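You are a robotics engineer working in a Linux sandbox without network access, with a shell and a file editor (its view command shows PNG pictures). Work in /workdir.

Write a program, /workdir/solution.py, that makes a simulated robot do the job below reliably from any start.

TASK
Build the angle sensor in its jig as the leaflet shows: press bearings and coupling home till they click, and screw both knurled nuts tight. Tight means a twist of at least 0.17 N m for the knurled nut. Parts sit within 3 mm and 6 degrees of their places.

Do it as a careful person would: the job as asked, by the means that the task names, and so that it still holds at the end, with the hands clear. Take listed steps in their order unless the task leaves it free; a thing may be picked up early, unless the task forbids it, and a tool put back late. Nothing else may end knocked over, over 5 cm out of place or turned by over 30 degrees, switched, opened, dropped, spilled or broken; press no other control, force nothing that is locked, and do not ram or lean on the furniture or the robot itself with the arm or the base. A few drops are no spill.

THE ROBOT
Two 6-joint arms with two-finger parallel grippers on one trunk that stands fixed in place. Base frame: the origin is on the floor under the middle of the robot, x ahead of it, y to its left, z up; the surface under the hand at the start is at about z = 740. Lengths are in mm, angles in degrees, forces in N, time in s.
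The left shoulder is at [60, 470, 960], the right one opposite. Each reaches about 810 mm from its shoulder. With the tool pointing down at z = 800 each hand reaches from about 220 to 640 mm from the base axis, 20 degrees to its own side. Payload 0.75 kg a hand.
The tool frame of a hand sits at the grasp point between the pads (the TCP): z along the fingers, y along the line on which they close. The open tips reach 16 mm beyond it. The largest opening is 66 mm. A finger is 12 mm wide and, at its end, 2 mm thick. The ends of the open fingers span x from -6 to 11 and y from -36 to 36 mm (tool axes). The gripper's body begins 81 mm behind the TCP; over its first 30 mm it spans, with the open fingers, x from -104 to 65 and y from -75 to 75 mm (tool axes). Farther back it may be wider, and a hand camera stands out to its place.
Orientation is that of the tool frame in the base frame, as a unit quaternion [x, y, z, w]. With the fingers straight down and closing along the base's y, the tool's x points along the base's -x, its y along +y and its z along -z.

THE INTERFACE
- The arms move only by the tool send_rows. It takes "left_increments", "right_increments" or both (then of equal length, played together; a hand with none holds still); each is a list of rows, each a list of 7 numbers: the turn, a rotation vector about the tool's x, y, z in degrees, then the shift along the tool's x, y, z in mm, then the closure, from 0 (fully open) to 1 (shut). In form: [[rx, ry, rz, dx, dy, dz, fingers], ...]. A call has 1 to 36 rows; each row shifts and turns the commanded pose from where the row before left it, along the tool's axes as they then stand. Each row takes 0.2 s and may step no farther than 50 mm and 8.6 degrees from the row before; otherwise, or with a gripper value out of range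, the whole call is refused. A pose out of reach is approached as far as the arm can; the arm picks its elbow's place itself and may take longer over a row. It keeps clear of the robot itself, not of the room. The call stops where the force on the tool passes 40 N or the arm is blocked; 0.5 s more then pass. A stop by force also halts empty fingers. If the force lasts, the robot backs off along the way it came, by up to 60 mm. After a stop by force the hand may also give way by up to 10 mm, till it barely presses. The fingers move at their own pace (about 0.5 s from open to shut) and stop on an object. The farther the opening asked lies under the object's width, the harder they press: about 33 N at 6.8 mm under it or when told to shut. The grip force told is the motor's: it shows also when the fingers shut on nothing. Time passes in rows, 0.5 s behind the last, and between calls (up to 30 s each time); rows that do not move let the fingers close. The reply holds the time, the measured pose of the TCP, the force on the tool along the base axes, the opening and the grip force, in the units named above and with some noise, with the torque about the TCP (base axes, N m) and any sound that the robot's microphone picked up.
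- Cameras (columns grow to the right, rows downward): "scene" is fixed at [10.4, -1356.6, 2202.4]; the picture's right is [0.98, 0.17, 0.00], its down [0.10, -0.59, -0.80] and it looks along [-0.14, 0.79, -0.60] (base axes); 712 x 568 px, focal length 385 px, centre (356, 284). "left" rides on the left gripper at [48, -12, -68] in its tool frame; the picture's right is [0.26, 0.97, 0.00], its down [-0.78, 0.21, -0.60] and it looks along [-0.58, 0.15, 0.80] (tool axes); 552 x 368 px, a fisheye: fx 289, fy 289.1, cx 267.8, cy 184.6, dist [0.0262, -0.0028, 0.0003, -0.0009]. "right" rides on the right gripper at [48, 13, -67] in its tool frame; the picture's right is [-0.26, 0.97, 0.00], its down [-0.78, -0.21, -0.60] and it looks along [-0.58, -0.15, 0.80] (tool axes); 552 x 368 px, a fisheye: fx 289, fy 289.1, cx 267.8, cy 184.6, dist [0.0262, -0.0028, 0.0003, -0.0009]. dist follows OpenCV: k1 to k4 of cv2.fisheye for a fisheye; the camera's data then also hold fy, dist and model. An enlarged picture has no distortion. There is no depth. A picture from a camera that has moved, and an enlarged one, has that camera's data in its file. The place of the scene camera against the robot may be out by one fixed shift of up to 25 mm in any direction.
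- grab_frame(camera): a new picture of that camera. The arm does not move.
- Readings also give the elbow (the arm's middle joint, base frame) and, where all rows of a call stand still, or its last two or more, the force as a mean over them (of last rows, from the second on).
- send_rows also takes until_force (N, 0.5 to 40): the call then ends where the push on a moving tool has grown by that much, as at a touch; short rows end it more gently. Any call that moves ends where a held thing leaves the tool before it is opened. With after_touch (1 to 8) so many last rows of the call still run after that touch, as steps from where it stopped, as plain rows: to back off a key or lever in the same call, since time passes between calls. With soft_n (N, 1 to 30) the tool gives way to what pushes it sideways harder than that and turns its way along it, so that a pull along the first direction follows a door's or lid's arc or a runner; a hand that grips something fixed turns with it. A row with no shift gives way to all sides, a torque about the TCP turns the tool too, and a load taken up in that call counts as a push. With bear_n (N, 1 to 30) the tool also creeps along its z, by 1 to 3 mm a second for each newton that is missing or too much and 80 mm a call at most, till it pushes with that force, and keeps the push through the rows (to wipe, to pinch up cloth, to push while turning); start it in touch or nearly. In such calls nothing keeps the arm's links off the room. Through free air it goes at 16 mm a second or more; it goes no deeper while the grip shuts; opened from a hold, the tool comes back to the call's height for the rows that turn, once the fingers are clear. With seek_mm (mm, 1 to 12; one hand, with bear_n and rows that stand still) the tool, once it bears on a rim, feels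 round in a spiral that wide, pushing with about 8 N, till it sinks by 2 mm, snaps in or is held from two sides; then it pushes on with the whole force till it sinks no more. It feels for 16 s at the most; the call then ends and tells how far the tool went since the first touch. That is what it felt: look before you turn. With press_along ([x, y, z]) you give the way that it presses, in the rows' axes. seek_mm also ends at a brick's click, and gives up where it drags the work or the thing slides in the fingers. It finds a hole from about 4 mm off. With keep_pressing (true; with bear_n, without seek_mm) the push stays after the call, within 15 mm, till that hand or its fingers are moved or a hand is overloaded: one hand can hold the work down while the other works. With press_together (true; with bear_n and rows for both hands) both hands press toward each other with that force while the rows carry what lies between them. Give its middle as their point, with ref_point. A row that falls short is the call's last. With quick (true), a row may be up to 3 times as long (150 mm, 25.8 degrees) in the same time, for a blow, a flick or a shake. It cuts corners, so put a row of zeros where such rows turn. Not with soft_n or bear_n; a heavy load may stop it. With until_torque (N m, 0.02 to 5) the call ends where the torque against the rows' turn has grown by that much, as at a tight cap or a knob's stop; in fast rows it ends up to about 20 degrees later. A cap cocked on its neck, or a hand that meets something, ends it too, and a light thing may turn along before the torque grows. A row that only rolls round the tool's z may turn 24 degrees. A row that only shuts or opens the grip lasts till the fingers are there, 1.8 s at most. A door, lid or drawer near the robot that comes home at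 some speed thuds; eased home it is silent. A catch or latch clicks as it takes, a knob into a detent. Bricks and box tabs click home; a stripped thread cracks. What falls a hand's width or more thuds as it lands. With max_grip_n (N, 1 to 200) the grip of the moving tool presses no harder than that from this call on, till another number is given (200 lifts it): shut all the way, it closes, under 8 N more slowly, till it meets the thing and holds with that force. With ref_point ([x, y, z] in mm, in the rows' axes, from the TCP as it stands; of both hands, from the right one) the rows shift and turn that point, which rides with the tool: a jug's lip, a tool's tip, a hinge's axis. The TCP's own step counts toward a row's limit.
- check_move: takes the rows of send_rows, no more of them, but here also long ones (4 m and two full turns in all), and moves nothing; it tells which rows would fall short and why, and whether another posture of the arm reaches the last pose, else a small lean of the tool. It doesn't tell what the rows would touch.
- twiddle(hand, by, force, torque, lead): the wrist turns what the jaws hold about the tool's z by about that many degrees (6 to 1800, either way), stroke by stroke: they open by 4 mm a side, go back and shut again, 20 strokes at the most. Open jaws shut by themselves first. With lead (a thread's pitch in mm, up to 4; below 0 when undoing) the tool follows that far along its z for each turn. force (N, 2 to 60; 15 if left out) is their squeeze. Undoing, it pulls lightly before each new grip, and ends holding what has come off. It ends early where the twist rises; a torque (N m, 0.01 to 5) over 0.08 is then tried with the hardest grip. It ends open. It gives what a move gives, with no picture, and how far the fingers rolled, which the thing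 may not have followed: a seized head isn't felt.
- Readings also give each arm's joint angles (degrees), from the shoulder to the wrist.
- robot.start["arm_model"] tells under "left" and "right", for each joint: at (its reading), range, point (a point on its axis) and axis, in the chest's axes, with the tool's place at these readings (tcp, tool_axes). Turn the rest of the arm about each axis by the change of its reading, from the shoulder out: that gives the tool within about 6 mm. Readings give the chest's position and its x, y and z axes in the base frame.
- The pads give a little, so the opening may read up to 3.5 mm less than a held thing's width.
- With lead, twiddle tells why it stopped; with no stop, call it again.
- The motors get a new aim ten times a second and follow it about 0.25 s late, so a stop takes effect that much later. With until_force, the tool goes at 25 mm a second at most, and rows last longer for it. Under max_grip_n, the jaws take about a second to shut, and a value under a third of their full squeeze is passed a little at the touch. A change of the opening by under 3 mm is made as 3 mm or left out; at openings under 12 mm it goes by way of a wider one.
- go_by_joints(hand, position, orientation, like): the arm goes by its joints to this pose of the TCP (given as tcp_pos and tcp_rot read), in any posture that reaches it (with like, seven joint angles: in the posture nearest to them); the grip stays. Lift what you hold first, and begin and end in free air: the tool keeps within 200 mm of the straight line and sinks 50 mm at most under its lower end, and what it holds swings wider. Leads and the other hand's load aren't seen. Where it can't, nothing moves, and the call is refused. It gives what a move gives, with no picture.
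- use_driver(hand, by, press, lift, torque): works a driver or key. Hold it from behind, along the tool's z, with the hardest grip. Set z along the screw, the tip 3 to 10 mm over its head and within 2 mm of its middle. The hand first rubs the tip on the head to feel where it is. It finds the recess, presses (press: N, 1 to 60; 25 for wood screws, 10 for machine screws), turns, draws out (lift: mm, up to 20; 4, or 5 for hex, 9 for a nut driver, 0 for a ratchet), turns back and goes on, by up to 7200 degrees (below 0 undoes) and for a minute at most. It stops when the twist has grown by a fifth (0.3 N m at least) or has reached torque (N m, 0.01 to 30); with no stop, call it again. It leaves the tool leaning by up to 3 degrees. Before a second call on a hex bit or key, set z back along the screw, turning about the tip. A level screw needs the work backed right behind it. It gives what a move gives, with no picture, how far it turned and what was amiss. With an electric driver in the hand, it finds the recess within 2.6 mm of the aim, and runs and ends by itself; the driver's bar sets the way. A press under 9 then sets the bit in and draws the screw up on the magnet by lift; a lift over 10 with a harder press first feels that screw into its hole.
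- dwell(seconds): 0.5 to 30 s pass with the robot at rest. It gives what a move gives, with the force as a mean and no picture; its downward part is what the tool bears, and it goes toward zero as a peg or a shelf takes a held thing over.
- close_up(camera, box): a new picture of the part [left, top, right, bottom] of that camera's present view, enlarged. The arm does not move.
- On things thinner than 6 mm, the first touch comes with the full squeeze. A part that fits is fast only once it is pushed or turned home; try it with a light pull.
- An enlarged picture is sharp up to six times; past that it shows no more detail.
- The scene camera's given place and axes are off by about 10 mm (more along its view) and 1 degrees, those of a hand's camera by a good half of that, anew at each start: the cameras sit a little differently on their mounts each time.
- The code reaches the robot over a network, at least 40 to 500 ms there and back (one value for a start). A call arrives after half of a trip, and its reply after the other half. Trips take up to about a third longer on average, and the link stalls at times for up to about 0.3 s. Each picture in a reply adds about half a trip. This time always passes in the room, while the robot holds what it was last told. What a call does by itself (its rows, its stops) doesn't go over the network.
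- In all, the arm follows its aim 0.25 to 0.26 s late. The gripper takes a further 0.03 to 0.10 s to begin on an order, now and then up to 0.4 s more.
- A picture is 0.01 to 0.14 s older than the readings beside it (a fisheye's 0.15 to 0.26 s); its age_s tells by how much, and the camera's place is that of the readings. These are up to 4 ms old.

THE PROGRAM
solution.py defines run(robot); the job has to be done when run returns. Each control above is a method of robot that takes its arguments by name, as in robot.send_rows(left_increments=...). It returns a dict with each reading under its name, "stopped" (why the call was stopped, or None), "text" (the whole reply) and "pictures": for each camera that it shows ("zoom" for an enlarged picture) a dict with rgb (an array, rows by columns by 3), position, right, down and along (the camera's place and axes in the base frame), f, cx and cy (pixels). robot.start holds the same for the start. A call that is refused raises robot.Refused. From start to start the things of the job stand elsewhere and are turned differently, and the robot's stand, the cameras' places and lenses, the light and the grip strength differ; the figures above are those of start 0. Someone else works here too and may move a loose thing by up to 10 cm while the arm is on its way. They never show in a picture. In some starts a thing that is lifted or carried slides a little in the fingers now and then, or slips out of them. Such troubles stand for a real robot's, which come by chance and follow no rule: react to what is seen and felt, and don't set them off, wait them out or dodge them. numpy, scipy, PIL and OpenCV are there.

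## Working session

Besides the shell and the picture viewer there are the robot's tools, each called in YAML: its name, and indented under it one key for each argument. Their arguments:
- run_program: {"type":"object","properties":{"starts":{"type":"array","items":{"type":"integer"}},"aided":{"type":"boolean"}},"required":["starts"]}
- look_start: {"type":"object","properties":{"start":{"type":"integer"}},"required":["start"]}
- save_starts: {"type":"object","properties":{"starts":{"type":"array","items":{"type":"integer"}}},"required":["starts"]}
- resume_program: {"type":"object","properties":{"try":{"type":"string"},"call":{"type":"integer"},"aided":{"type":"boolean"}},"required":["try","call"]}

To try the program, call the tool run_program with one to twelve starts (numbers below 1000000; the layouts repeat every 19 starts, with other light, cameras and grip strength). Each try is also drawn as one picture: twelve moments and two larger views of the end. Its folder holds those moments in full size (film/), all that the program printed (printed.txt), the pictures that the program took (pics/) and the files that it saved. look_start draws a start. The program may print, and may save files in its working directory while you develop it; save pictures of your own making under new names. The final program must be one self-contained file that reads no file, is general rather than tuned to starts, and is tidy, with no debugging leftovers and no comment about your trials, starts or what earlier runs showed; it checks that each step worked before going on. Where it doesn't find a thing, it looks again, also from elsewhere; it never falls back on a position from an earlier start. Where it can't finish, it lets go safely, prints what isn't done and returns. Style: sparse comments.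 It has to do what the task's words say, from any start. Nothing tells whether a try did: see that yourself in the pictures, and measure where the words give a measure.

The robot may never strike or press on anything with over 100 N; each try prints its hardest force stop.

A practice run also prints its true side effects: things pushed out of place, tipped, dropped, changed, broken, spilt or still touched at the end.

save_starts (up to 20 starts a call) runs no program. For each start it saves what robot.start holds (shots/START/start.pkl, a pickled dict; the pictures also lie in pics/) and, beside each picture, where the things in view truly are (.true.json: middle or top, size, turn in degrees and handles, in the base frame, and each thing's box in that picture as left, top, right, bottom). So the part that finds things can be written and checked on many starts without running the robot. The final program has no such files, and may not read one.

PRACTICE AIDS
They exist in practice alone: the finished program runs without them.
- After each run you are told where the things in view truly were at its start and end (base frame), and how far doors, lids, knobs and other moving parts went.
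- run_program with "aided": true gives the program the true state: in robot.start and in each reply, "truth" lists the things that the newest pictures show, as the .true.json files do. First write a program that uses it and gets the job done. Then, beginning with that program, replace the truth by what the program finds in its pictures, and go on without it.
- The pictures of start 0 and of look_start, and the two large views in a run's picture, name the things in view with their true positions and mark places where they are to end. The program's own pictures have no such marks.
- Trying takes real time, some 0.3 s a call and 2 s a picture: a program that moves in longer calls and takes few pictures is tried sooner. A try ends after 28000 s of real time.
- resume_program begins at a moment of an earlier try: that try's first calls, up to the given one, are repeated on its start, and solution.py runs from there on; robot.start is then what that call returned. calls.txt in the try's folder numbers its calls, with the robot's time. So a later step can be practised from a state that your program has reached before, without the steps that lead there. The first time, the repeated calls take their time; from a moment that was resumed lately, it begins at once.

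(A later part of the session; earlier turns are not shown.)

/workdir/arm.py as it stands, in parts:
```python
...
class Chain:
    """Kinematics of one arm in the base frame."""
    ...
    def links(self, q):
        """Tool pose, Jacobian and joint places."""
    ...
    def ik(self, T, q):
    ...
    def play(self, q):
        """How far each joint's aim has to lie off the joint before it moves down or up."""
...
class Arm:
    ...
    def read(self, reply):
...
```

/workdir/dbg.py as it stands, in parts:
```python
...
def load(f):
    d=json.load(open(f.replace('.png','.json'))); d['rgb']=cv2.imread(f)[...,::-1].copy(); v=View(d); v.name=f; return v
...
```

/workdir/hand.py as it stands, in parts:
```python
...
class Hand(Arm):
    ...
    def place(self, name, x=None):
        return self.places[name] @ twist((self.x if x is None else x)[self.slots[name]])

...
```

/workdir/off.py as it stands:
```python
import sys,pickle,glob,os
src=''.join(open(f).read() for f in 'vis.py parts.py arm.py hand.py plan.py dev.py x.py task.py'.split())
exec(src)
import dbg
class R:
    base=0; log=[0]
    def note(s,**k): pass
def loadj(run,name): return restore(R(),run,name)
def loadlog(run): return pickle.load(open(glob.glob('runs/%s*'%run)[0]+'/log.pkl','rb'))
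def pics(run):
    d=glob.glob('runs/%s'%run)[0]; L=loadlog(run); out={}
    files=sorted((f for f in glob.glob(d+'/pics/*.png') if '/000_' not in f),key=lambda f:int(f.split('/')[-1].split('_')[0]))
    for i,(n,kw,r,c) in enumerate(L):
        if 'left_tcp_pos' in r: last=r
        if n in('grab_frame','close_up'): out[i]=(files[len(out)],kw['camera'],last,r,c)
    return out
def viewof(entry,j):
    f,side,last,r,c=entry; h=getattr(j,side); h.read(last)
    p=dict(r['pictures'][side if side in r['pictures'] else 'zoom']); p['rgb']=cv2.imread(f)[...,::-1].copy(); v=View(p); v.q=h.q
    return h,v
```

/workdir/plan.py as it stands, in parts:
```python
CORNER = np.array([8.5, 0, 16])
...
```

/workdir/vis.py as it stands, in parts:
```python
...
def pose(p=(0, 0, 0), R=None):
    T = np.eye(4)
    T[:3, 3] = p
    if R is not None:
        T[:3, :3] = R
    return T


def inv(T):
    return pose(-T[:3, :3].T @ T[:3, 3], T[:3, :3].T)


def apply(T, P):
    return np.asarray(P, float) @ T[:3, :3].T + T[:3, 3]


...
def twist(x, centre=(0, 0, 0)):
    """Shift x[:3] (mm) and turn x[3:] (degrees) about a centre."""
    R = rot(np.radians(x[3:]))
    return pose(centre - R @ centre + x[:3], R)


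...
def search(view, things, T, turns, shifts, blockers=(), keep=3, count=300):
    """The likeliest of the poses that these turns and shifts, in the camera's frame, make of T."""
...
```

```bash
cd /workdir && awk '/MOUNT nut/{c++} c>=1' runs/044_start40/out.txt | cut -c1-150 | awk 'NR<60 || NR%12==0' | head -110; cat pv.py; cat runs/044_start40/printed.txt | tail -5
```

```text
== MOUNT nut None 788.8 476
plan nut 9.31 [ 452.34 -379.39  746.85] [ 0.3  -0.65 -0.7 ]
plan nut 9.31 [ 437.85 -325.3   746.48] [ 0.46 -0.55 -0.7 ]
  sight kit tray share 0.79 odd 1.2 [-0.46  0.13  0.09  0.01  0.04 -0.04] [0.31 0.31 0.39 0.16 0.1  0.13]
  examine 0.67 [-0.29  0.33 -0.01  0.   -0.    0.  ]
  sight kit tray share 0.71 odd 0.6 [-0.18  0.16  0.05  0.01  0.05  0.02] [0.29 0.27 0.33 0.15 0.1  0.13]
  examine 0.63 [ 0.16 -0.25 -0.02  0.01 -0.    0.  ]
  down t 813.2 miss [ 0.49 -0.2   0.67 -0.15  0.08 -0.24] F [ 0.1 -0.8 -1.9] gap 39.2 0.1  []
  shut t 814.7 miss [ 0.89 -0.4   1.26 -0.15  0.14 -0.09] F [-0.07  0.18  0.  ] gap 23.4 29.9  []
  load share 0.65 [-0.02 -0.42 -0.09  0.24  0.65 -0.  ] proof 37.9 37.9
  seat merit 6.36
  load share 0.70 [ 0.07 -0.03 -0.04  0.08 -0.15  0.  ] proof 42.3 42.3
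  sight plate share 0.55 odd 3.3 [ 0.99 -0.54 -0.08 -0.16 -0.07  0.21] [0.3  0.16 0.22 0.14 0.15 0.23]
  load share 0.69 [-0.02 -0.04 -0.02 -0.08  0.07 -0.  ] proof 41.0 41.0
  sight plate share 0.63 odd 1.7 [ 0.25  0.12 -0.19  0.03 -0.04 -0.08] [0.25 0.14 0.16 0.13 0.14 0.18]
  hover [-0.13 -0.94 61.94] 838.0
  lower to 55.6 extra 0.0 [ 0.17 -0.51 60.08] F [-1.4  0.6  1.2]
  lower to 55.6 extra 2.0 [-0.57 -1.25 58.24] F [-2.6 -4.4  1.6]
  lower to 55.6 extra 4.0 [-0.56 -1.15 58.14] F [-3.6 -3.7  3.1]
  lower to 55.6 extra 6.0 [-0.14 -0.89 56.16] F [ 0.  -0.2  8.6]
  sight plate share 0.48 odd 0.3 [ 0.14 -0.27  0.05 -0.03 -0.02 -0.01] [0.3  0.21 0.24 0.13 0.14 0.28]
INSPECT nut 0.80 [0.17 0.26 0.57 0.4  0.36 0.  ] [([540.0, 64.0, 823.0], 0)]
CHECKPOINT nut1 call 513
arc 35 [-100  -95  -90  -85  -80  -75  -70  -65  -60  -55  -50  -45  -40  -35  -30  -25  -20  -15  -10   -5    0    5   10   15   20]
  sight plate share 0.60 odd 2.1 [-0.62 -0.94  0.12  0.03 -0.01 -0.18] [0.25 0.12 0.15 0.12 0.14 0.18]
  nut z 55.6 55.71454734657516
  sight plate share 0.62 odd 1.6 [-0.09  0.08  0.11 -0.02  0.17 -0.01] [0.17 0.07 0.09 0.08 0.12 0.14]
  nut z 55.71454734657516 55.719544628771246
  leg 0 -100 z 55.72 [-0.05 -0.07  0.11] 23.4
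  leg 1 -100 z 55.39 [-0.05 -0.08  0.07] 0.0
  leg 2 -100 z 55.05 [-0.07 -0.06  0.09] 0.0
  sight plate share 0.53 odd 0.6 [ 0.22  0.26 -0.06  0.03  0.02 -0.07] [0.18 0.07 0.1  0.08 0.11 0.16]
  nut z 54.71954462877124 55.09140438636405
  leg 3 -100 z 55.09 [-0.06 -0.06  0.06] 0.0
  leg 4 -100 z 54.76 [-0.04 -0.06  0.09] 0.0
  leg 5 -100 z 54.42 [-0.07 -0.06  0.06] 0.0
  sight plate share 0.54 odd 1.6 [ 0.12  0.15  0.01 -0.08 -0.05  0.06] [0.17 0.07 0.09 0.07 0.1  0.15]
  nut z 54.09140438636404 53.175689908896175
  leg 6 -100 z 53.18 [-0.07 -0.09  0.07] 0.0
Once more, since stopped in row 14 (left hand): the held thing left the tool; the commanded pose is now the measured one
TROUBLE [] 949.3 [522.24  78.82 877.29] 5.9 []
CHECKPOINT t548 call 548
arc 35 [-30 -25 -20 -15 -10  -5   0   5  10  15  20]
  sight plate share 0.44 odd 0.8 [-0.23 -0.09 -0.05 -0.04  0.04  0.11] [0.24 0.11 0.17 0.1  0.12 0.17]
  nut z 52.84235657556284 53.423610859900464
  sight plate share 0.55 odd 3.4 [ 0.34 -0.42  0.13 -0.09 -0.06  0.01] [0.18 0.07 0.1  0.08 0.11 0.14]
  nut z 53.423610859900464 54.31965212674413
  leg 0 -30 z 54.32 [0.05 0.06 0.04] 0.0
  leg 1 -30 z 54.18 [0.11 0.05 0.05] 0.0
  leg 2 -30 z 54.04 [0.11 0.04 0.03] 0.0
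  sight plate share 0.55 odd 1.0 [ 0.36 -0.29  0.02 -0.02 -0.06 -0.08] [0.17 0.07 0.09 0.07 0.1  0.16]
  nut z 53.902985460077474 54.359282226923824
  leg 3 -30 z 54.36 [0.12 0.06 0.04] 0.0
  leg 4 -30 z 54.22 [0.1  0.07 0.02] 0.0
  leg 5 -30 z 54.08 [0.1  0.03 0.02] 0.0
  sight plate share 0.54 odd 1.5 [-0.32  0.14 -0.12  0.01 -0.01 -0.01] [0.16 0.07 0.09 0.07 0.1  0.15]
  nut z 53.94261556025717 55.060979712250855
  leg 6 -30 z 55.06 [0.13 0.08 0.01] 0.0
  leg 7 -30 z 54.92 [0.1  0.07 0.05] 0.0
  leg 8 -30 z 54.78 [0.12 0.09 0.02] 0.0
  nut z 55.25649382741821 55.884171255748925
  leg 22 -30 z 55.17 [-0.05 -0.03 -0.05] 0.0
  sight plate share 0.55 odd 0.2 [-0.09  0.05  0.05 -0.01 -0.01  0.01] [0.16 0.07 0.09 0.06 0.08 0.15]
  leg 36 -30 z 55.83 [0.02 0.02 0.04] 0.0
  leg 44 -30 z 54.23 [0.11 0.07 0.04] 0.0
  nut z 54.56337540552292 55.033023530613036
  leg 58 -30 z 56.20 [ 0.02 -0.05  0.  ] 0.0
  File "solution.py", line 1509, in fit_nut
exec(open('off.py').read())
ims=[]
for a in sys.argv[1:]:
    run,call=a.split(':'); im=cv2.imread(pics(run)[int(call)][0]); im=(255*(im/255.)**.8).astype(np.uint8); cv2.putText(im,a[4:],(4,14),0,.5,(0,255,255)); ims.append(im)
while len(ims)%3 and len(ims)>3: ims.append(0*ims[0])
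cv2.imwrite('pics/a.png',np.vstack([np.hstack(ims[i:i+3]) for i in range(0,len(ims),3)]))
  File "solution.py", line 1586, in screw
    raise Lost('a nut would not get tight')
<run_path>.Lost: a nut would not get tight

calls 712 real 1802 cpu 76
```

```bash
cd /workdir && python3 - <<'E'
exec(open('off.py').read())
P=pics('044_start40'); L=loadlog('044_start40')
print([c for c in P if 345<c<360 or 500<c<560])
for i in range(505,530):
    n,kw,r,c=L[i]
    print(i,n,len(kw.get('left_increments',kw.get('right_increments',[]))),r.get('clock'),r.get('left_grip_width'),r.get('left_contact_force'),r.get('left_torque'),[l for l in r.get('text','').split('\n') if 'hear' in l],[(t['centre'],t['tilt'],t['yaw']) for t in r.get('truth',[]) if 'nut' in t['name']])
E
```

```text
[351, 355, 358, 512, 516, 525, 533, 541, 551, 554]
505 send_rows 4 839.5 22.4 [0.2, -0.9, -1.2] [0.0, -0.03, -0.02] [] [([540.0, 63.0, 827.0], 1, 39.0)]
506 send_rows 4 841.1 22.4 [1.3, -0.1, 0.2] [-0.01, -0.02, -0.03] [] [([539.0, 63.0, 825.0], 1, 39.0)]
507 send_rows 4 842.6 22.4 [0.0, -0.5, -0.6] [0.0, 0.0, 0.01] [] [([539.0, 63.0, 825.0], 1, 39.0)]
508 send_rows 5 844.3 22.4 [0.7, -0.7, -1.1] [0.01, 0.01, 0.0] [] [([540.0, 64.0, 823.0], 0, 39.0)]
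509 send_rows 4 845.8 22.4 [0.1, -0.6, -0.6] [-0.02, -0.02, 0.01] [] [([540.0, 64.0, 823.0], 0, 39.0)]
510 send_rows 6 847.7 22.4 [0.3, -0.9, -0.1] [0.01, -0.02, -0.01] [] [([540.0, 64.0, 823.0], 0, 39.0)]
511 dwell 0 848.9 22.4 [0.8, 0.1, -1.0] [0.0, 0.02, -0.01] [] [([540.0, 64.0, 823.0], 0, 39.0)]
512 grab_frame 0 None None None None [] [([540.0, 64.0, 823.0], 0, 39.0)]
513 send_rows 17 853.4 22.4 [0.1, 0.1, -0.5] [-0.04, 0.01, 0.02] [] [([540.0, 64.0, 823.0], 0, 39.0)]
514 send_rows 18 858.3 34.3 [1.8, -1.5, 1.4] [0.06, 0.11, 0.07] [] [([540.0, 64.0, 823.0], 0, 39.0)]
515 dwell 0 859.6 34.3 [0.6, -1.3, 1.1] [0.07, 0.1, 0.07] [] [([540.0, 64.0, 823.0], 0, 39.0)]
516 grab_frame 0 None None None None [] [([540.0, 64.0, 823.0], 0, 39.0)]
517 send_rows 6 861.8 34.3 [-2.2, 2.2, 1.5] [0.07, 0.13, 0.07] [] [([540.0, 64.0, 823.0], 0, 39.0)]
518 send_rows 3 863.1 34.3 [1.2, -1.3, -2.5] [-0.05, 0.03, -0.02] [] [([540.0, 64.0, 823.0], 0, 39.0)]
519 send_rows 3 864.5 34.3 [2.1, -2.3, 1.6] [0.09, 0.06, 0.08] [] [([540.0, 64.0, 823.0], 0, 39.0)]
520 send_rows 3 865.9 34.3 [-3.3, 4.1, 1.1] [0.03, 0.02, 0.05] [] [([540.0, 64.0, 823.0], 0, 39.0)]
521 send_rows 3 867.1 34.3 [-4.6, 6.9, 1.4] [0.02, -0.03, 0.0] [] [([540.0, 64.0, 823.0], 0, 39.0)]
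522 send_rows 3 868.5 34.3 [6.4, -8.4, -0.9] [0.09, 0.06, 0.07] [] [([540.0, 64.0, 823.0], 0, 39.0)]
523 send_rows 3 869.8 34.3 [-5.8, 6.5, 0.9] [-0.1, 0.01, -0.05] [] [([540.0, 64.0, 823.0], 0, 39.0)]
524 dwell 0 870.9 34.3 [-4.5, 5.7, 0.7] [-0.09, -0.03, -0.08] [] [([540.0, 64.0, 823.0], 0, 39.0)]
525 grab_frame 0 None None None None [] [([540.0, 64.0, 823.0], 0, 39.0)]
526 send_rows 19 875.9 23.4 [-8.0, 3.2, 1.1] [-0.05, -0.07, 0.11] [] [([540.0, 65.0, 825.0], 0, -82.0)]
527 send_rows 19 880.5 34.3 [-4.4, 7.4, 1.5] [-0.14, -0.02, -0.09] [] [([550.0, 37.0, 817.0], 180, 146.0)]
528 send_rows 19 885.0 0.0 [-7.1, 3.9, 0.3] [-0.05, -0.08, 0.07] [] [([550.0, 38.0, 817.0], 180, 146.0)]
529 send_rows 19 889.5 35.0 [-5.2, 7.8, 0.5] [-0.08, -0.02, -0.13] [] [([551.0, 37.0, 817.0], 180, 146.0)]
```

```bash
cd /workdir && cat > ns.py <<'E'
import pickle,glob,sys,re,numpy as np
for run in sorted(glob.glob('runs/0%s_*'%sys.argv[1])):
    L=pickle.load(open(run+'/log.pkl','rb')); txt=open(run+'/out.txt').read()
    for m in re.finditer(r'CHECKPOINT nut(\d) call (\d+)',txt):
        side='left' if m.group(1)=='1' else 'right'; y=64 if side=='left' else -64; out=[]; prev=None
        for i in range(int(m.group(2)),len(L)):
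            n,kw,r,c=L[i]
            if n!='send_rows' or side+'_increments' not in kw: continue
            rows=kw[side+'_increments']
            if rows[-1][6]>0.9 and len(rows)>6:
                t=[t for t in r.get('truth',[]) if 'nut' in t['name'] and abs(t['centre'][1]-y)<12]
                out.append('%s/%s F%.0f'%(int(t[0]['centre'][2]-800) if t else '-',t[0]['tilt'] if t else '',r[side+'_contact_force'][2]))
            if len(out)>=7: break
        print(run[-2:],side[0],' | '.join(out))
E
python3 ns.py 44; python3 ns.py 43; python3 ns.py 38
```

```text
30 l 23/0 F1 | 22/0 F2 | 22/0 F2 | 22/0 F1 | 21/0 F2 | 21/0 F1 | 21/0 F2
30 r 23/0 F1 | 22/0 F3 | 22/0 F2 | 22/0 F2 | 21/0 F2 | 21/0 F2 | 21/0 F1
31 l 23/0 F4 | 22/0 F-0 | 22/0 F2 | 22/0 F2 | 21/0 F0 | 21/0 F2 | 21/0 F2
31 r 23/0 F1 | 22/0 F1 | 22/0 F-0 | 22/0 F0 | 21/0 F2 | 21/0 F2 | 21/0 F1
32 l 23/0 F2 | 22/0 F1 | 22/0 F2 | 22/0 F1 | 21/0 F0 | 21/0 F1 | 21/0 F1
32 r 23/0 F1 | 22/0 F-0 | 22/0 F2 | 22/0 F0 | 21/0 F4 | 21/0 F-0 | 21/0 F2
33 l 23/0 F2 | 22/0 F1 | 22/0 F2 | 22/0 F1 | 21/0 F-1 | 21/0 F1 | 21/0 F1
33 r 23/0 F1 | 22/0 F1 | 22/0 F1 | 22/0 F1 | 21/0 F2 | 21/0 F3 | 21/0 F2
34 l 23/0 F-0 | 22/0 F0 | 22/0 F1 | 22/0 F2 | 21/0 F0 | 21/0 F-0 | 21/0 F0
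34 r 23/0 F-0 | 22/0 F0 | 22/0 F0 | 22/0 F0 | 21/0 F1 | 21/0 F1 | 21/0 F2
35 l 23/0 F2 | 22/0 F-1 | 22/0 F0 | 22/0 F1 | 21/0 F0 | 21/0 F2 | 21/0 F2
35 r 23/0 F2 | 22/0 F4 | 22/0 F3 | 22/0 F2 | 21/0 F2 | 21/0 F4 | 21/0 F0
36 l 23/0 F1 | 22/0 F2 | 22/0 F2 | 22/0 F2 | 21/0 F2 | 21/0 F3 | 21/0 F3
36 r 23/0 F-0 | 22/0 F-1 | 22/0 F0 | 22/0 F1 | 21/0 F1 | 21/0 F0 | 21/0 F2
37 l 23/0 F1 | 22/0 F-0 | 22/0 F2 | 22/0 F0 | 21/0 F0 | 21/0 F-1 | 21/0 F0
37 r 23/0 F1 | 22/0 F3 | 22/0 F3 | 22/0 F2 | 21/0 F2 | 21/0 F3 | 21/0 F2
38 l 23/0 F2 | 22/0 F0 | 22/0 F4 | 22/0 F1 | 21/0 F0 | 21/0 F1 | 21/0 F2
38 r 23/0 F1 | 22/0 F0 | 22/0 F2 | 22/0 F0 | 21/0 F2 | 21/0 F3 | 21/0 F3
39 l 23/0 F2 | 22/0 F2 | 22/0 F3 | 22/0 F0 | 21/0 F1 | 21/0 F1 | 21/0 F2
39 r 23/0 F1 | 22/0 F1 | 22/0 F2 | 22/0 F2 | 21/0 F2 | 21/0 F2 | 21/0 F2
40 l 25/0 F1 | -/ F0 | -/ F1 | -/ F1 | -/ F1 | 17/180 F2 | -/ F2
41 l 23/0 F3 | 22/0 F1 | 22/0 F3 | 22/0 F2 | 21/0 F2 | 21/0 F2 | 21/0 F2
41 r 23/0 F3 | 22/0 F1 | 22/0 F1 | 22/0 F2 | 21/0 F-0 | 21/0 F1 | 21/0 F0
19 l 23/0 F2 | 22/0 F2 | 22/0 F3 | 22/0 F2 | 21/0 F2 | 21/0 F1 | 21/0 F1
19 r 23/0 F1 | 22/0 F0 | 22/0 F1 | 22/0 F1 | 21/0 F1 | 21/0 F1 | 21/0 F2
22 l 23/0 F0 | 22/0 F3 | 22/0 F2 | 22/0 F3 | 21/0 F2 | 21/0 F2 | 21/0 F2
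22 r 23/0 F0 | 22/0 F2 | 22/0 F1 | 22/0 F1 | 21/0 F1 | 21/0 F1 | 21/0 F2
23 l 23/0 F-1 | 22/0 F3 | 22/0 F3 | 22/0 F0 | 21/0 F0 | 21/0 F2 | 21/0 F1
23 r 23/0 F3 | 22/0 F0 | 22/0 F1 | 22/0 F1 | 21/0 F1 | 21/0 F1 | 21/0 F2
26 l 23/0 F2 | 22/0 F1 | 22/0 F2 | 22/0 F3 | 21/0 F3 | 21/0 F1 | 21/0 F3
26 r 17/178 F1 | 17/178 F2 | 18/173 F1 | 17/180 F1 | 18/177 F1 | 18/176 F1 | 19/169 F3
29 l 23/0 F-0 | 22/0 F0 | 22/0 F0 | 22/0 F0 | 21/0 F1 | 21/0 F1 | 21/0 F1
29 r 17/179 F0 | 17/179 F2 | 17/179 F2 | 17/179 F4 | 17/179 F1 | 17/179 F2 | 17/180 F1
11 l 23/0 F2 | 22/0 F2 | 22/0 F2 | 22/0 F2 | 21/0 F2 | 21/0 F1 | 21/0 F0
11 r 23/0 F1 | 22/0 F1 | 22/0 F-0 | 22/0 F0 | 21/0 F0 | 21/0 F0 | 21/0 F0
12 l 23/0 F3 | 22/0 F3 | 22/0 F2 | 22/0 F2 | 21/0 F3 | 21/0 F-0 | 21/0 F2
12 r 23/0 F0 | 22/0 F2 | 22/0 F3 | 22/0 F3 | 21/0 F1 | 21/0 F2 | 21/0 F2
13 l 23/0 F0 | 22/0 F2 | 22/0 F3 | 22/0 F2 | 21/0 F1 | 21/0 F1 | 21/0 F2
13 r 23/0 F-0 | 22/0 F1 | 22/0 F2 | 22/0 F2 | 21/0 F2 | 21/0 F1 | 21/0 F2
14 l 23/0 F2 | 22/0 F1 | 22/0 F0 | 22/0 F2 | 21/0 F2 | 21/0 F2 | 21/0 F1
14 r 23/0 F3 | 22/0 F1 | 22/0 F1 | 22/0 F1 | 21/0 F1 | 21/0 F1 | 21/0 F0
15 l 23/0 F-0 | 22/0 F1 | 22/0 F-0 | 22/0 F1 | 21/0 F0 | 21/0 F1 | 21/0 F3
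15 r 23/0 F5 | 22/0 F1 | 22/0 F-0 | 22/0 F2 | 21/0 F1 | 21/0 F2 | 21/0 F4
16 l 23/0 F1 | 22/0 F1 | 22/0 F0 | 22/0 F2 | 21/0 F-1 | 21/0 F-1 | 21/0 F1
16 r 23/0 F2 | 22/0 F2 | 22/0 F1 | 22/0 F2 | 21/0 F1 | 21/0 F3 | 21/0 F2
17 l 23/0 F1 | 22/0 F2 | 22/0 F3 | 22/0 F1 | 21/0 F1 | 21/0 F2 | 21/0 F2
17 r 23/0 F3 | 22/0 F2 | 22/0 F2 | 22/0 F2 | 21/0 F1 | 21/0 F2 | 21/0 F2
t6 l 23/0 F-1 | 22/0 F-1 | 22/0 F0 | 22/0 F-1 | 21/0 F-0 | 21/0 F0 | 21/0 F-1
t6 r 23/0 F4 | 22/0 F0 | 22/0 F1 | 22/0 F0 | 21/0 F0 | 21/0 F1 | 21/0 F1
t8 l 23/0 F-0 | 22/0 F2 | 22/0 F1 | 22/0 F1 | 21/0 F0 | 21/0 F0 | 21/0 F0
t8 r 23/0 F2 | 22/0 F1 | 22/0 F-0 | 22/0 F1 | 21/0 F1 | 21/0 F1 | 21/0 F1
t9 l 23/0 F0 | 22/0 F1 | 22/0 F2 | 22/0 F2 | 21/0 F2 | 21/0 F2 | 21/0 F2
t9 r 23/0 F-0 | 22/0 F3 | 22/0 F4 | 22/0 F3 | 21/0 F2 | 21/0 F2 | 21/0 F0
```

```bash
cd /workdir && python3 pv.py 044_start40:351 044_start40:355 044_start40:525 044_start40:533 044_start40:541 044_start40:554
```

```text
(no output)
```

View /workdir/pics/a.png

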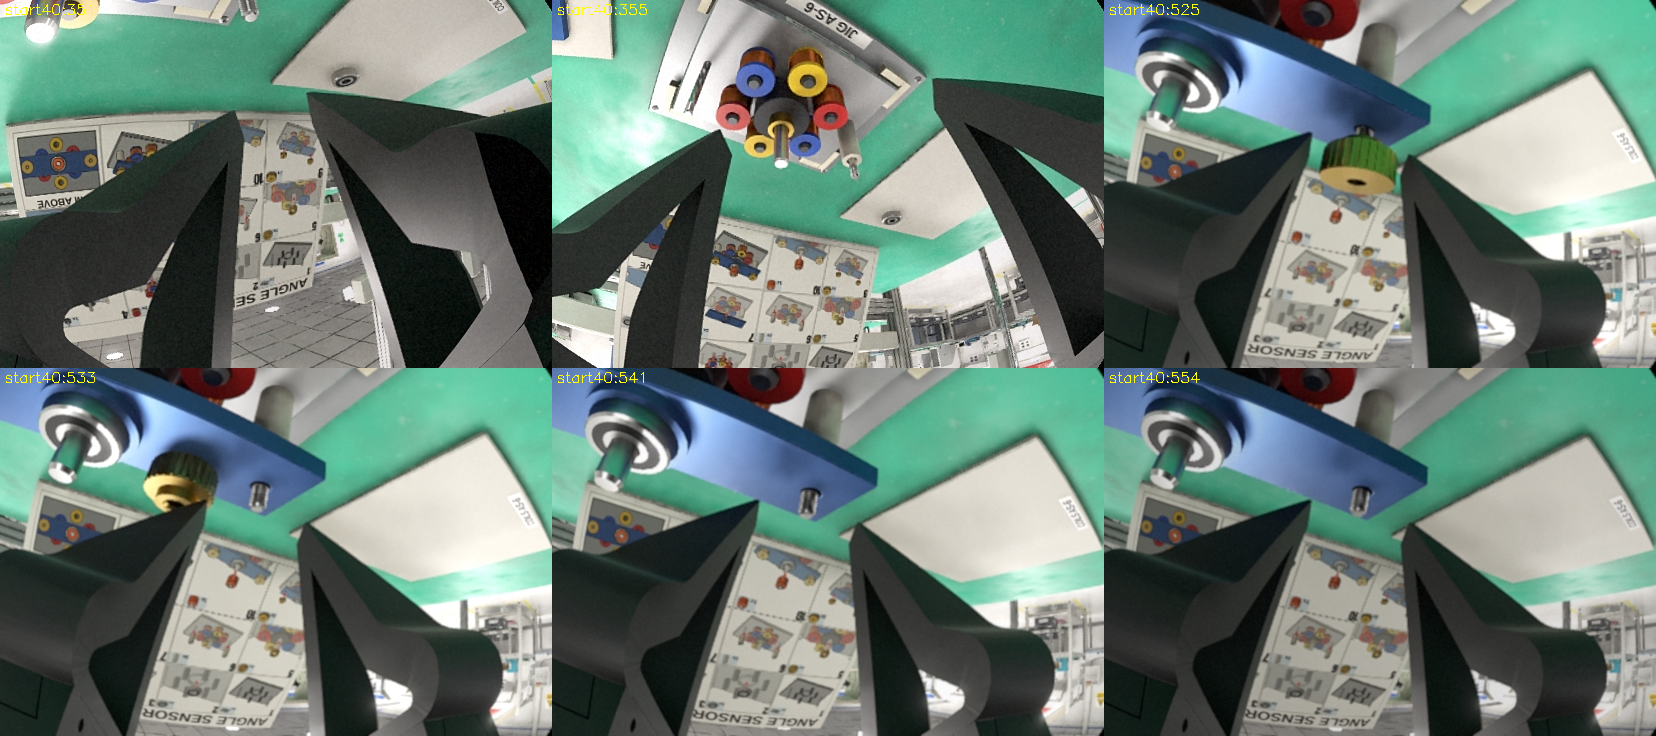

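```bash
cd /workdir && cat > ns2.py <<'E'
exec(open('off.py').read())
import re
for run in sorted(glob.glob('runs/0%s*'%sys.argv[1])):
    L=pickle.load(open(run+'/log.pkl','rb')); txt=open(run+'/out.txt').read()
    for m in re.finditer(r'CHECKPOINT nut(\d) call (\d+)',txt):
        side='left' if m.group(1)=='1' else 'right'; y=64 if side=='left' else -64; out=[]
        j=loadj(run[5:],'nut'+m.group(1)); h=getattr(j,side); n0=0
        def c(r):
            h.read(r); return apply(inv(h.place('plate'))@h.tool,CORNER)-(0,y,55.6+6)
        for i in range(int(m.group(2)),len(L)):
            n,kw,r,cc=L[i]
            if n!='send_rows' or side+'_increments' not in kw: continue
            rows=kw[side+'_increments']
            if rows[-1][6]>0.9 and len(rows)>6:
                before=[L[k][2] for k in range(i-1,i-4,-1) if 'left_tcp_pos' in L[k][2]][0]
                a,b=c(before),c(r); out.append('%s>%s'%(a.round(1),(b-a).round(1)))
            if len(out)>=3: break
        print(run[-2:],side[0],' | '.join(out))
E
python3 ns2.py 44
```

```text
30 l [-1.5 -0.4  0.2]>[ 2.1  1.1 -0.6] | [-1.9 -0.9 -0.5]>[ 3.1  2.6 -0.2] | [-1.1 -0.7  0. ]>[ 1.8  1.9 -0.4]
30 r [ 0.7 -1.1 -0.6]>[-1.9  1.5 -0.9] | [ 0.  -0.9  0.4]>[-0.2  0.9 -0.1] | [ 0.4 -1.2 -0.5]>[-1.3  2.1 -0.4]
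31 l [-1.6 -0.8  0.6]>[ 2.7  2.1 -0.6] | [-0.6 -0.5 -3. ]>[ 1.4  0.7 -0.4] | [-1.2 -0.8 -2.2]>[ 2.4  2.  -0.2]
31 r [-0.5 -1.1 -0.3]>[-1.4  1.9 -0. ] | [ 1.5 -2.3  0.8]>[-4.3  3.5 -0.1] | [-0.4 -0.8  0.6]>[-1.5  1.3 -0.4]
32 l [-1.3 -0.7 -0.8]>[ 0.8  1.4 -0.3] | [-3.  -0.1 -1.6]>[2.6 1.2 0.4] | [-1.2 -0.  -2.1]>[0.5 0.4 0.5]
32 r [-0.6  0.1  0.1]>[ 0.6 -0.7 -0.8] | [ 0.4 -0.8  0.4]>[-0.3  0.5 -0.4] | [ 1.2 -0.9 -0.9]>[-1.   0.9 -0.4]
33 l [-1.7 -0.4 -0.7]>[ 1.4  1.2 -0.1] | [-2.2 -1.  -1.6]>[ 2.5  1.8 -0.1] | [-1.  -1.5 -1.1]>[ 0.1  1.4 -0. ]
33 r [ 0.5 -1.3  0.4]>[-0.5  1.  -1.4] | [ 1.5 -0.2  0.9]>[-1.  -0.1 -0.7] | [ 1.4 -0.5 -0.3]>[-1.6 -0.  -0.5]
34 l [-1.5  0.  -1.5]>[ 1.9  1.3 -1.1] | [-1.7 -1.9 -0.3]>[ 2.4  3.2 -0.4] | [-0.6 -0.9  0.1]>[ 0.6  0.9 -0.4]
34 r [-0.3 -0.1  0.6]>[-0.4  0.2 -2.1] | [ 0.8 -1.9  0.6]>[-1.6  2.3 -0.4] | [-0.3 -1.   0.7]>[ 0.   1.3 -0. ]
35 l [-1.7 -0.4  1.1]>[ 2.8  1.7 -0.3] | [-1.2 -0.4 -0.7]>[ 1.9  2.5 -0.3] | [-1.3  1.1 -1. ]>[ 2.   0.6 -0.4]
35 r [0.9 0.2 1.6]>[-1.7  0.8 -0.4] | [1.1 0.4 3.5]>[-1.5  1.  -0.9] | [ 1.2 -0.6  1. ]>[-2.6  2.5 -1. ]
36 l [-1.1  0.5 -2. ]>[ 0.9  1.2 -0.6] | [-1.6 -2.  -0.9]>[ 1.7  3.8 -0.3] | [-1.  -1.5 -0.3]>[ 1.2  3.2 -0.3]
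36 r [ 0.7 -1.6  0.2]>[-1.1  1.5 -0.9] | [-0.3 -1.3 -2.2]>[-0.2  1.1 -0.4] | [-0.1 -1.7 -1.7]>[-0.4  1.7 -0.5]
37 l [-1.8 -1.1  0.2]>[ 1.2  1.8 -0.5] | [-2.  -0.4 -1.7]>[ 1.7  1.2 -0.1] | [-2.4  0.4 -2. ]>[ 2.2  1.3 -0.6]
37 r [ 1.2 -0.6 -0.5]>[-2.2  1.2 -0.5] | [ 1.7 -0.3  1.4]>[-2.7  1.4 -0.7] | [0.7 0.8 0.8]>[-1.3 -0.2 -0.4]
38 l [-0.6  0.2 -0.6]>[ 0.5  1.3 -0.9] | [-0.2 -2.   0.3]>[ 0.1  2.8 -0.1] | [-0.4 -0.9  0.2]>[ 0.5  1.9 -0.7]
38 r [-1.3 -0.4 -0.1]>[ 0.1  0.3 -0.3] | [-0.2 -1.9 -1.3]>[-2.3  2.3 -0.4] | [-1.1 -2.5 -0.8]>[-1.   3.3 -0.5]
39 l [-0.4 -0.5  1.7]>[ 1.5  1.2 -0.6] | [ 0.7 -0.6  0.8]>[ 0.2  0.5 -0.5] | [-1.2  0.1 -0.9]>[ 2.5  2.  -0.7]
39 r [-0.1 -0.3  0.8]>[-1.2  0.4 -0.7] | [-0.1 -0.6  0.5]>[-0.7  0.7 -0.2] | [ 0.5 -0.4 -0.3]>[-1.5  0.6 -0.6]
40 l [-0.8 -1.4 -5.9]>[1.1 2.3 2.5] | [-1.2 -1.8 -1.3]>[ 2.5  4.  -2.2] | [-0.9 -1.9 -1.1]>[ 0.8  4.4 -2.3]
41 l [-0.7 -0.5  0.7]>[ 0.5  1.9 -0.1] | [-1.7 -1.9  0.8]>[ 2.5  4.2 -0.5] | [-1.  -1.   0.8]>[ 1.2  2.9 -0.3]
41 r [ 0.9 -0.5  1.8]>[-0.9  1.   0.4] | [ 0.6 -0.3  0.5]>[-0.7  0.7 -0.2] | [ 1.1 -0.9 -0.3]>[-1.7  1.8 -0.5]
```

```bash
cd /workdir && python3 - <<'E'
exec(open('off.py').read())
run='044_start40'; L=loadlog(run); j=loadj(run,'nut1'); h=j.left
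for i in range(513,528):
    n,kw,r,cc=L[i]
    if 'left_tcp_pos' in r:
        h.read(r); print(i,n,(apply(inv(h.place('plate'))@h.tool,CORNER)-(0,64,61.6)).round(1),np.degrees(h.q).round(2),h.force, np.sum(kw.get('left_increments',[[0]*7]),0)[:6].round(2))
print(np.degrees(h.bias), [np.degrees(x) for x in h.chain.play(h.q)])
E
```

```text
513 send_rows [-149.9  229.2  128.2] [ 29.86  -1.74 111.46  -5.3   57.24  14.9 ] [ 0.7  -0.37 -0.41] [0 0 0 0 0 0]
514 send_rows [-2.3 -1.3 22.2] [ 50.4   57.62  40.92 -35.21  72.86  76.44] [ 1.8 -1.5  1.4] [ -15.17  -17.56  -33.45  -99.17 -215.33  115.5 ]
515 dwell [-2.6 -1.3 21.5] [ 50.42  57.75  40.77 -35.14  73.    76.27] [ 1.23 -1.11  1.66] [0 0 0 0 0 0]
517 send_rows [-2.7 -1.  -3.7] [ 50.42  60.24  40.65 -35.48  71.76  77.33] [-2.2  2.2  1.5] [-0.19 -0.27  0.27 12.97 -0.75 20.23]
518 send_rows [-0.5 -1.4  3.1] [ 50.41  59.12  41.86 -36.18  70.75  77.9 ] [ 1.2 -1.3 -2.5] [  2.2   -1.27  -1.64 -20.19  -3.45 -23.61]
519 send_rows [-0.9 -0.7  2.7] [ 50.39  58.93  42.31 -36.23  70.58  78.15] [ 2.1 -2.3  1.6] [-1.77  1.07  1.33 17.63  2.59 19.61]
520 send_rows [-1.8 -0.3 -1.4] [ 50.43  59.37  42.17 -36.21  70.7   78.12] [-3.3  4.1  1.1] [-0.04  0.09  0.19  1.51 -0.68  0.41]
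521 send_rows [-1.8 -1.  -2.3] [ 50.48  59.61  41.88 -36.2   70.77  78.13] [-4.6  6.9  1.4] [-0.02  0.01 -0.11 -1.77  0.49  0.3 ]
522 send_rows [-0.1 -3.   5.3] [ 50.4   59.27  41.07 -35.82  71.07  77.36] [ 6.4 -8.4 -0.9] [  1.97  -0.94  -1.58 -20.41  -2.54 -22.5 ]
523 send_rows [-0.9 -1.3 -6. ] [ 50.41  60.57  40.62 -35.97  71.25  77.35] [-5.8  6.5  0.9] [-2.29  0.9   1.97 24.32  5.27 25.4 ]
524 dwell [-0.8 -1.4 -5.9] [ 50.4   60.61  40.51 -35.96  71.3   77.31] [-5.24  6.28  0.34] [0 0 0 0 0 0]
526 send_rows [ 0.3  1.  -3.4] [ 30.29  59.97  41.18  33.55  71.12 -82.1 ] [-8.   3.2  1.1] [71.77 -0.68 98.24  1.95 -0.75 -0.95]
527 send_rows [-1.2 -1.8 -1.3] [ 50.48  59.35  42.26 -36.32  70.22  78.13] [-4.4  7.4  1.5] [-71.12   3.08 -98.93  -6.55  -0.89  -2.74]
[-0.04  0.38 -0.29 -0.09  0.2   0.07] [array([-0.17, -3.12, -0.72, -0.2 , -0.29, -0.02]), array([ 0.15, -0.48,  0.05,  0.05,  0.06,  0.23])]
```

```bash
cd /workdir && python3 - <<'E'
import re,glob,numpy as np
for run in sorted(glob.glob('runs/044*')):
    H=[];D=[]
    txt=open(run+'/out.txt').read().split('\n')
    for i,l in enumerate(txt):
        if l.startswith('  hover'):
            f=[float(x) for x in re.search(r'\[(.*?)\]',l).group(1).split()]
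            z=float(txt[i+1].split()[2]); m={26:35,0:9,1:9,5:14,68:77,55.3:64.3,51:59,55.6:64.3}.get(z,np.nan)
            H.append((np.hypot(*f[:2]),f[2]-m))
        if l.startswith('  down t'):
            f=[float(x) for x in re.search(r'\[(.*?)\]',l).group(1).split()]; D.append((np.hypot(*f[:2]),f[2]))
    H=np.array(H);D=np.array(D)
    print(run[-2:],'hover fail',[(round(a,1),round(b,1)) for a,b in H.tolist() if a>0.7 or abs(b)>2.2],'down fail',[(round(a,1),round(b,1)) for a,b in D.tolist() if a>1.4 or abs(b)>1.1])
E
```

```text
30 hover fail [(0.9, 0.8), (1.5, 2.7), (0.8, -0.5)] down fail []
31 hover fail [(1.4, -2.8), (1.1, -4.6), (1.7, 0.4)] down fail []
32 hover fail [(2.6, 3.6), (0.9, 0.6)] down fail []
33 hover fail [(2.0, -0.3), (1.0, -0.4)] down fail []
34 hover fail [(0.7, -0.6), (0.9, 1.9), (1.4, -1.2)] down fail []
35 hover fail [(0.8, 0.4), (0.7, -0.3), (1.1, 3.5), (1.7, 2.9)] down fail []
36 hover fail [(1.3, -1.5), (2.0, 4.9), (1.8, 2.0), (0.9, -0.6)] down fail [(1.9, -1.8)]
37 hover fail [(0.8, 0.9)] down fail []
38 hover fail [(1.3, -0.6), (2.5, -0.6), (0.7, 1.0), (1.2, 0.2)] down fail []
39 hover fail [(1.1, -0.3), (1.0, -2.3)] down fail []
40 hover fail [(1.3, 1.7), (0.5, -2.4), (1.0, -0.7), (2.3, 4.7), (0.9, -2.4)] down fail []
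41 hover fail [(1.0, 0.8), (0.8, 1.6), (1.0, -1.5)] down fail []
```

```bash
cd /workdir && cat > fr.py <<'E'
exec(open('off.py').read())
def series(run):
    L=loadlog(run); out={}
    for side in 'left','right':
        ch=Chain(L[0][2],side); T=None; q=None; rows_=[]
        for i,(n,kw,r,c) in enumerate(L):
            if 'left_tcp_pos' not in r: continue
            tcp=pose(r[side+'_tcp_pos'],Rot.from_quat(r[side+'_tcp_rot']).as_matrix())
            qn=ch.ik(tcp,np.radians(r[side+'_joint angles'])[Chain.USED])
            if n=='go_by_joints' and kw['hand']==side: T=pose(kw['position'],Rot.from_quat(kw['orientation']).as_matrix())
            elif n=='send_rows' and side+'_increments' in kw and T is not None:
                R=kw[side+'_increments']
                for row in R: T=T@twist(np.r_[row[3:6],row[:3]])
                if r['stopped']: T=None
                else:
                    aim=ch.ik(T,qn); lo,hi=ch.play(qn)
                    rows_.append(dict(i=i,n=len(R),q=np.degrees(qn),dq=np.degrees(qn-q),lead=np.degrees(aim-qn),lo=np.degrees(lo),hi=np.degrees(hi),gap=r[side+'_grip_width'],g=r[side+'_gripper_force'],J=ch.links(qn)[1],t=r['clock']))
            q=qn
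        out[side]=rows_
    return out
if __name__=='__main__':
    D={run[5:]:series(run[5:]) for run in sorted(glob.glob('runs/044*'))}
    pickle.dump(D,open('/tmp/fr.pkl','wb'))
E
python3 fr.py && python3 - <<'E'
import pickle,numpy as np
np.set_printoptions(precision=2,suppress=True,linewidth=200)
D=pickle.load(open('/tmp/fr.pkl','rb'))
for run in D:
  for side in D[run]:
    S=[s for s in D[run][side] if s['n']==3]
    o=[]
    for k in range(5):
        upv=[s['lead'][k]-s['hi'][k] for s in S if s['dq'][k]>0.08]; dn=[s['lead'][k]-s['lo'][k] for s in S if s['dq'][k]<-0.08]
        o.append('%5.2f(%.2f) %5.2f(%.2f)'%(np.median(dn) if dn else 0,np.std(dn) if dn else 0,np.median(upv) if upv else 0,np.std(upv) if upv else 0))
    print(run[-2:],side[0],len(S),' | '.join(o))
E
```

```text
30 l 41 -0.12(0.18)  0.00(0.05) | -0.22(0.19) -0.06(0.10) |  0.13(0.31) -0.20(0.43) |  0.02(0.35) -0.01(0.39) |  0.13(0.33)  0.22(0.29)
30 r 43  0.05(0.08) -0.03(0.05) | -0.07(0.66) -0.17(0.65) |  0.17(0.36) -0.11(0.33) |  0.12(0.40) -0.10(0.27) |  0.07(0.27)  0.01(0.31)
31 l 58  0.04(0.09) -0.02(0.14) | -0.11(0.36) -0.25(0.25) |  0.24(0.60) -0.01(0.63) |  0.30(0.40) -0.01(0.39) |  0.08(0.49) -0.09(0.39)
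31 r 69 -0.01(0.18)  0.02(0.09) |  0.01(0.35) -0.00(0.64) |  0.39(0.55)  0.01(0.37) |  0.07(0.34)  0.07(0.46) | -0.03(0.37) -0.27(0.49)
32 l 72  0.12(0.12)  0.04(0.15) |  0.07(0.29) -0.10(0.15) |  0.25(0.57) -0.06(0.50) | -0.03(0.46) -0.28(0.34) |  0.12(0.31) -0.16(0.32)
32 r 43  0.11(0.08) -0.05(0.07) |  0.15(0.52)  0.06(0.29) | -0.30(0.41) -0.29(0.48) |  0.45(0.41)  0.23(0.36) |  0.12(0.27)  0.10(0.24)
33 l 62  0.10(0.12)  0.10(0.11) | -0.11(0.63) -0.07(0.67) |  0.10(0.40)  0.00(0.23) | -0.15(0.34) -0.14(0.36) |  0.26(0.29)  0.03(0.27)
33 r 59  0.04(0.09) -0.08(0.11) | -0.03(0.88) -0.20(0.87) |  0.25(0.40) -0.16(0.41) |  0.37(0.44)  0.04(0.35) |  0.05(0.35) -0.00(0.34)
34 l 53 -0.03(0.08) -0.10(0.09) |  0.13(0.47)  0.08(0.05) | -0.16(0.27) -0.38(0.41) |  0.31(0.36)  0.09(0.27) |  0.34(0.31)  0.11(0.29)
34 r 64 -0.05(0.13) -0.05(0.07) |  0.24(0.19) -0.09(0.16) | -0.33(0.36) -0.74(0.39) |  0.47(0.67)  0.36(0.62) |  0.43(0.37)  0.38(0.28)
35 l 53  0.08(0.08) -0.02(0.03) |  0.18(0.37)  0.12(0.39) | -0.43(0.51) -0.59(0.46) |  0.08(0.30)  0.06(0.37) |  0.26(0.32)  0.09(0.36)
35 r 62  0.06(0.08)  0.05(0.09) | -0.24(0.72)  0.11(0.18) |  0.17(0.50)  0.10(0.59) |  0.08(0.49) -0.06(0.59) | -0.09(0.30) -0.04(0.37)
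36 l 65  0.17(0.07)  0.06(0.07) |  0.08(0.44)  0.02(0.35) | -0.02(0.31) -0.26(0.34) |  0.12(0.53) -0.23(0.56) |  0.07(0.28) -0.09(0.24)
36 r 42  0.28(0.16)  0.36(0.16) |  0.60(1.34)  0.37(0.84) | -0.42(0.56) -0.75(0.82) | -0.16(0.30) -0.46(0.47) |  0.16(0.43) -0.05(0.33)
37 l 53 -0.01(0.07) -0.08(0.10) |  0.14(0.18) -0.00(0.41) | -0.61(0.50) -0.74(0.39) |  0.28(0.39)  0.15(0.44) |  0.62(0.29)  0.43(0.37)
37 r 42 -0.06(0.07) -0.11(0.07) |  0.06(0.24) -0.10(0.53) |  0.16(0.30) -0.09(0.38) |  0.44(0.44)  0.37(0.34) |  0.19(0.32)  0.06(0.31)
38 l 73  0.09(0.07) -0.00(0.08) | -0.14(0.59)  0.04(0.31) |  0.25(0.40) -0.01(0.36) |  0.16(0.42)  0.03(0.44) | -0.00(0.27) -0.15(0.25)
38 r 41  0.13(0.09)  0.03(0.13) |  0.11(0.18) -0.02(0.19) | -0.05(0.33) -0.32(0.40) | -0.40(0.45) -0.09(0.58) |  0.14(0.30) -0.20(0.23)
39 l 49  0.09(0.08) -0.02(0.10) | -0.04(0.15) -0.11(0.35) |  0.17(0.48) -0.10(0.35) |  0.03(0.39) -0.12(0.26) |  0.06(0.45) -0.02(0.36)
39 r 37 -0.03(0.09)  0.00(0.06) | -0.18(0.23) -0.29(0.75) |  0.25(0.46)  0.03(0.42) |  0.17(0.28) -0.03(0.31) | -0.07(0.42) -0.08(0.31)
40 l 54  0.04(0.06) -0.06(0.09) |  0.17(0.83) -0.02(0.30) | -0.14(0.58) -0.36(0.53) |  0.04(0.33) -0.22(0.25) |  0.19(0.35)  0.34(0.34)
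40 r 43 -0.09(0.12) -0.09(0.00) |  0.13(0.23)  0.14(0.22) | -0.17(0.46) -0.42(0.59) |  0.18(0.41)  0.06(0.28) |  0.34(0.37) -0.01(0.29)
41 l 74  0.01(0.10) -0.11(0.08) | -0.14(0.38)  0.02(0.50) |  0.03(0.37) -0.24(0.43) |  0.03(0.33) -0.02(0.40) |  0.19(0.28)  0.15(0.32)
41 r 59  0.04(0.14) -0.09(0.12) |  0.26(0.32)  0.23(0.32) | -0.38(0.60) -0.52(0.44) |  0.23(0.32) -0.00(0.36) |  0.23(0.34)  0.09(0.33)
```

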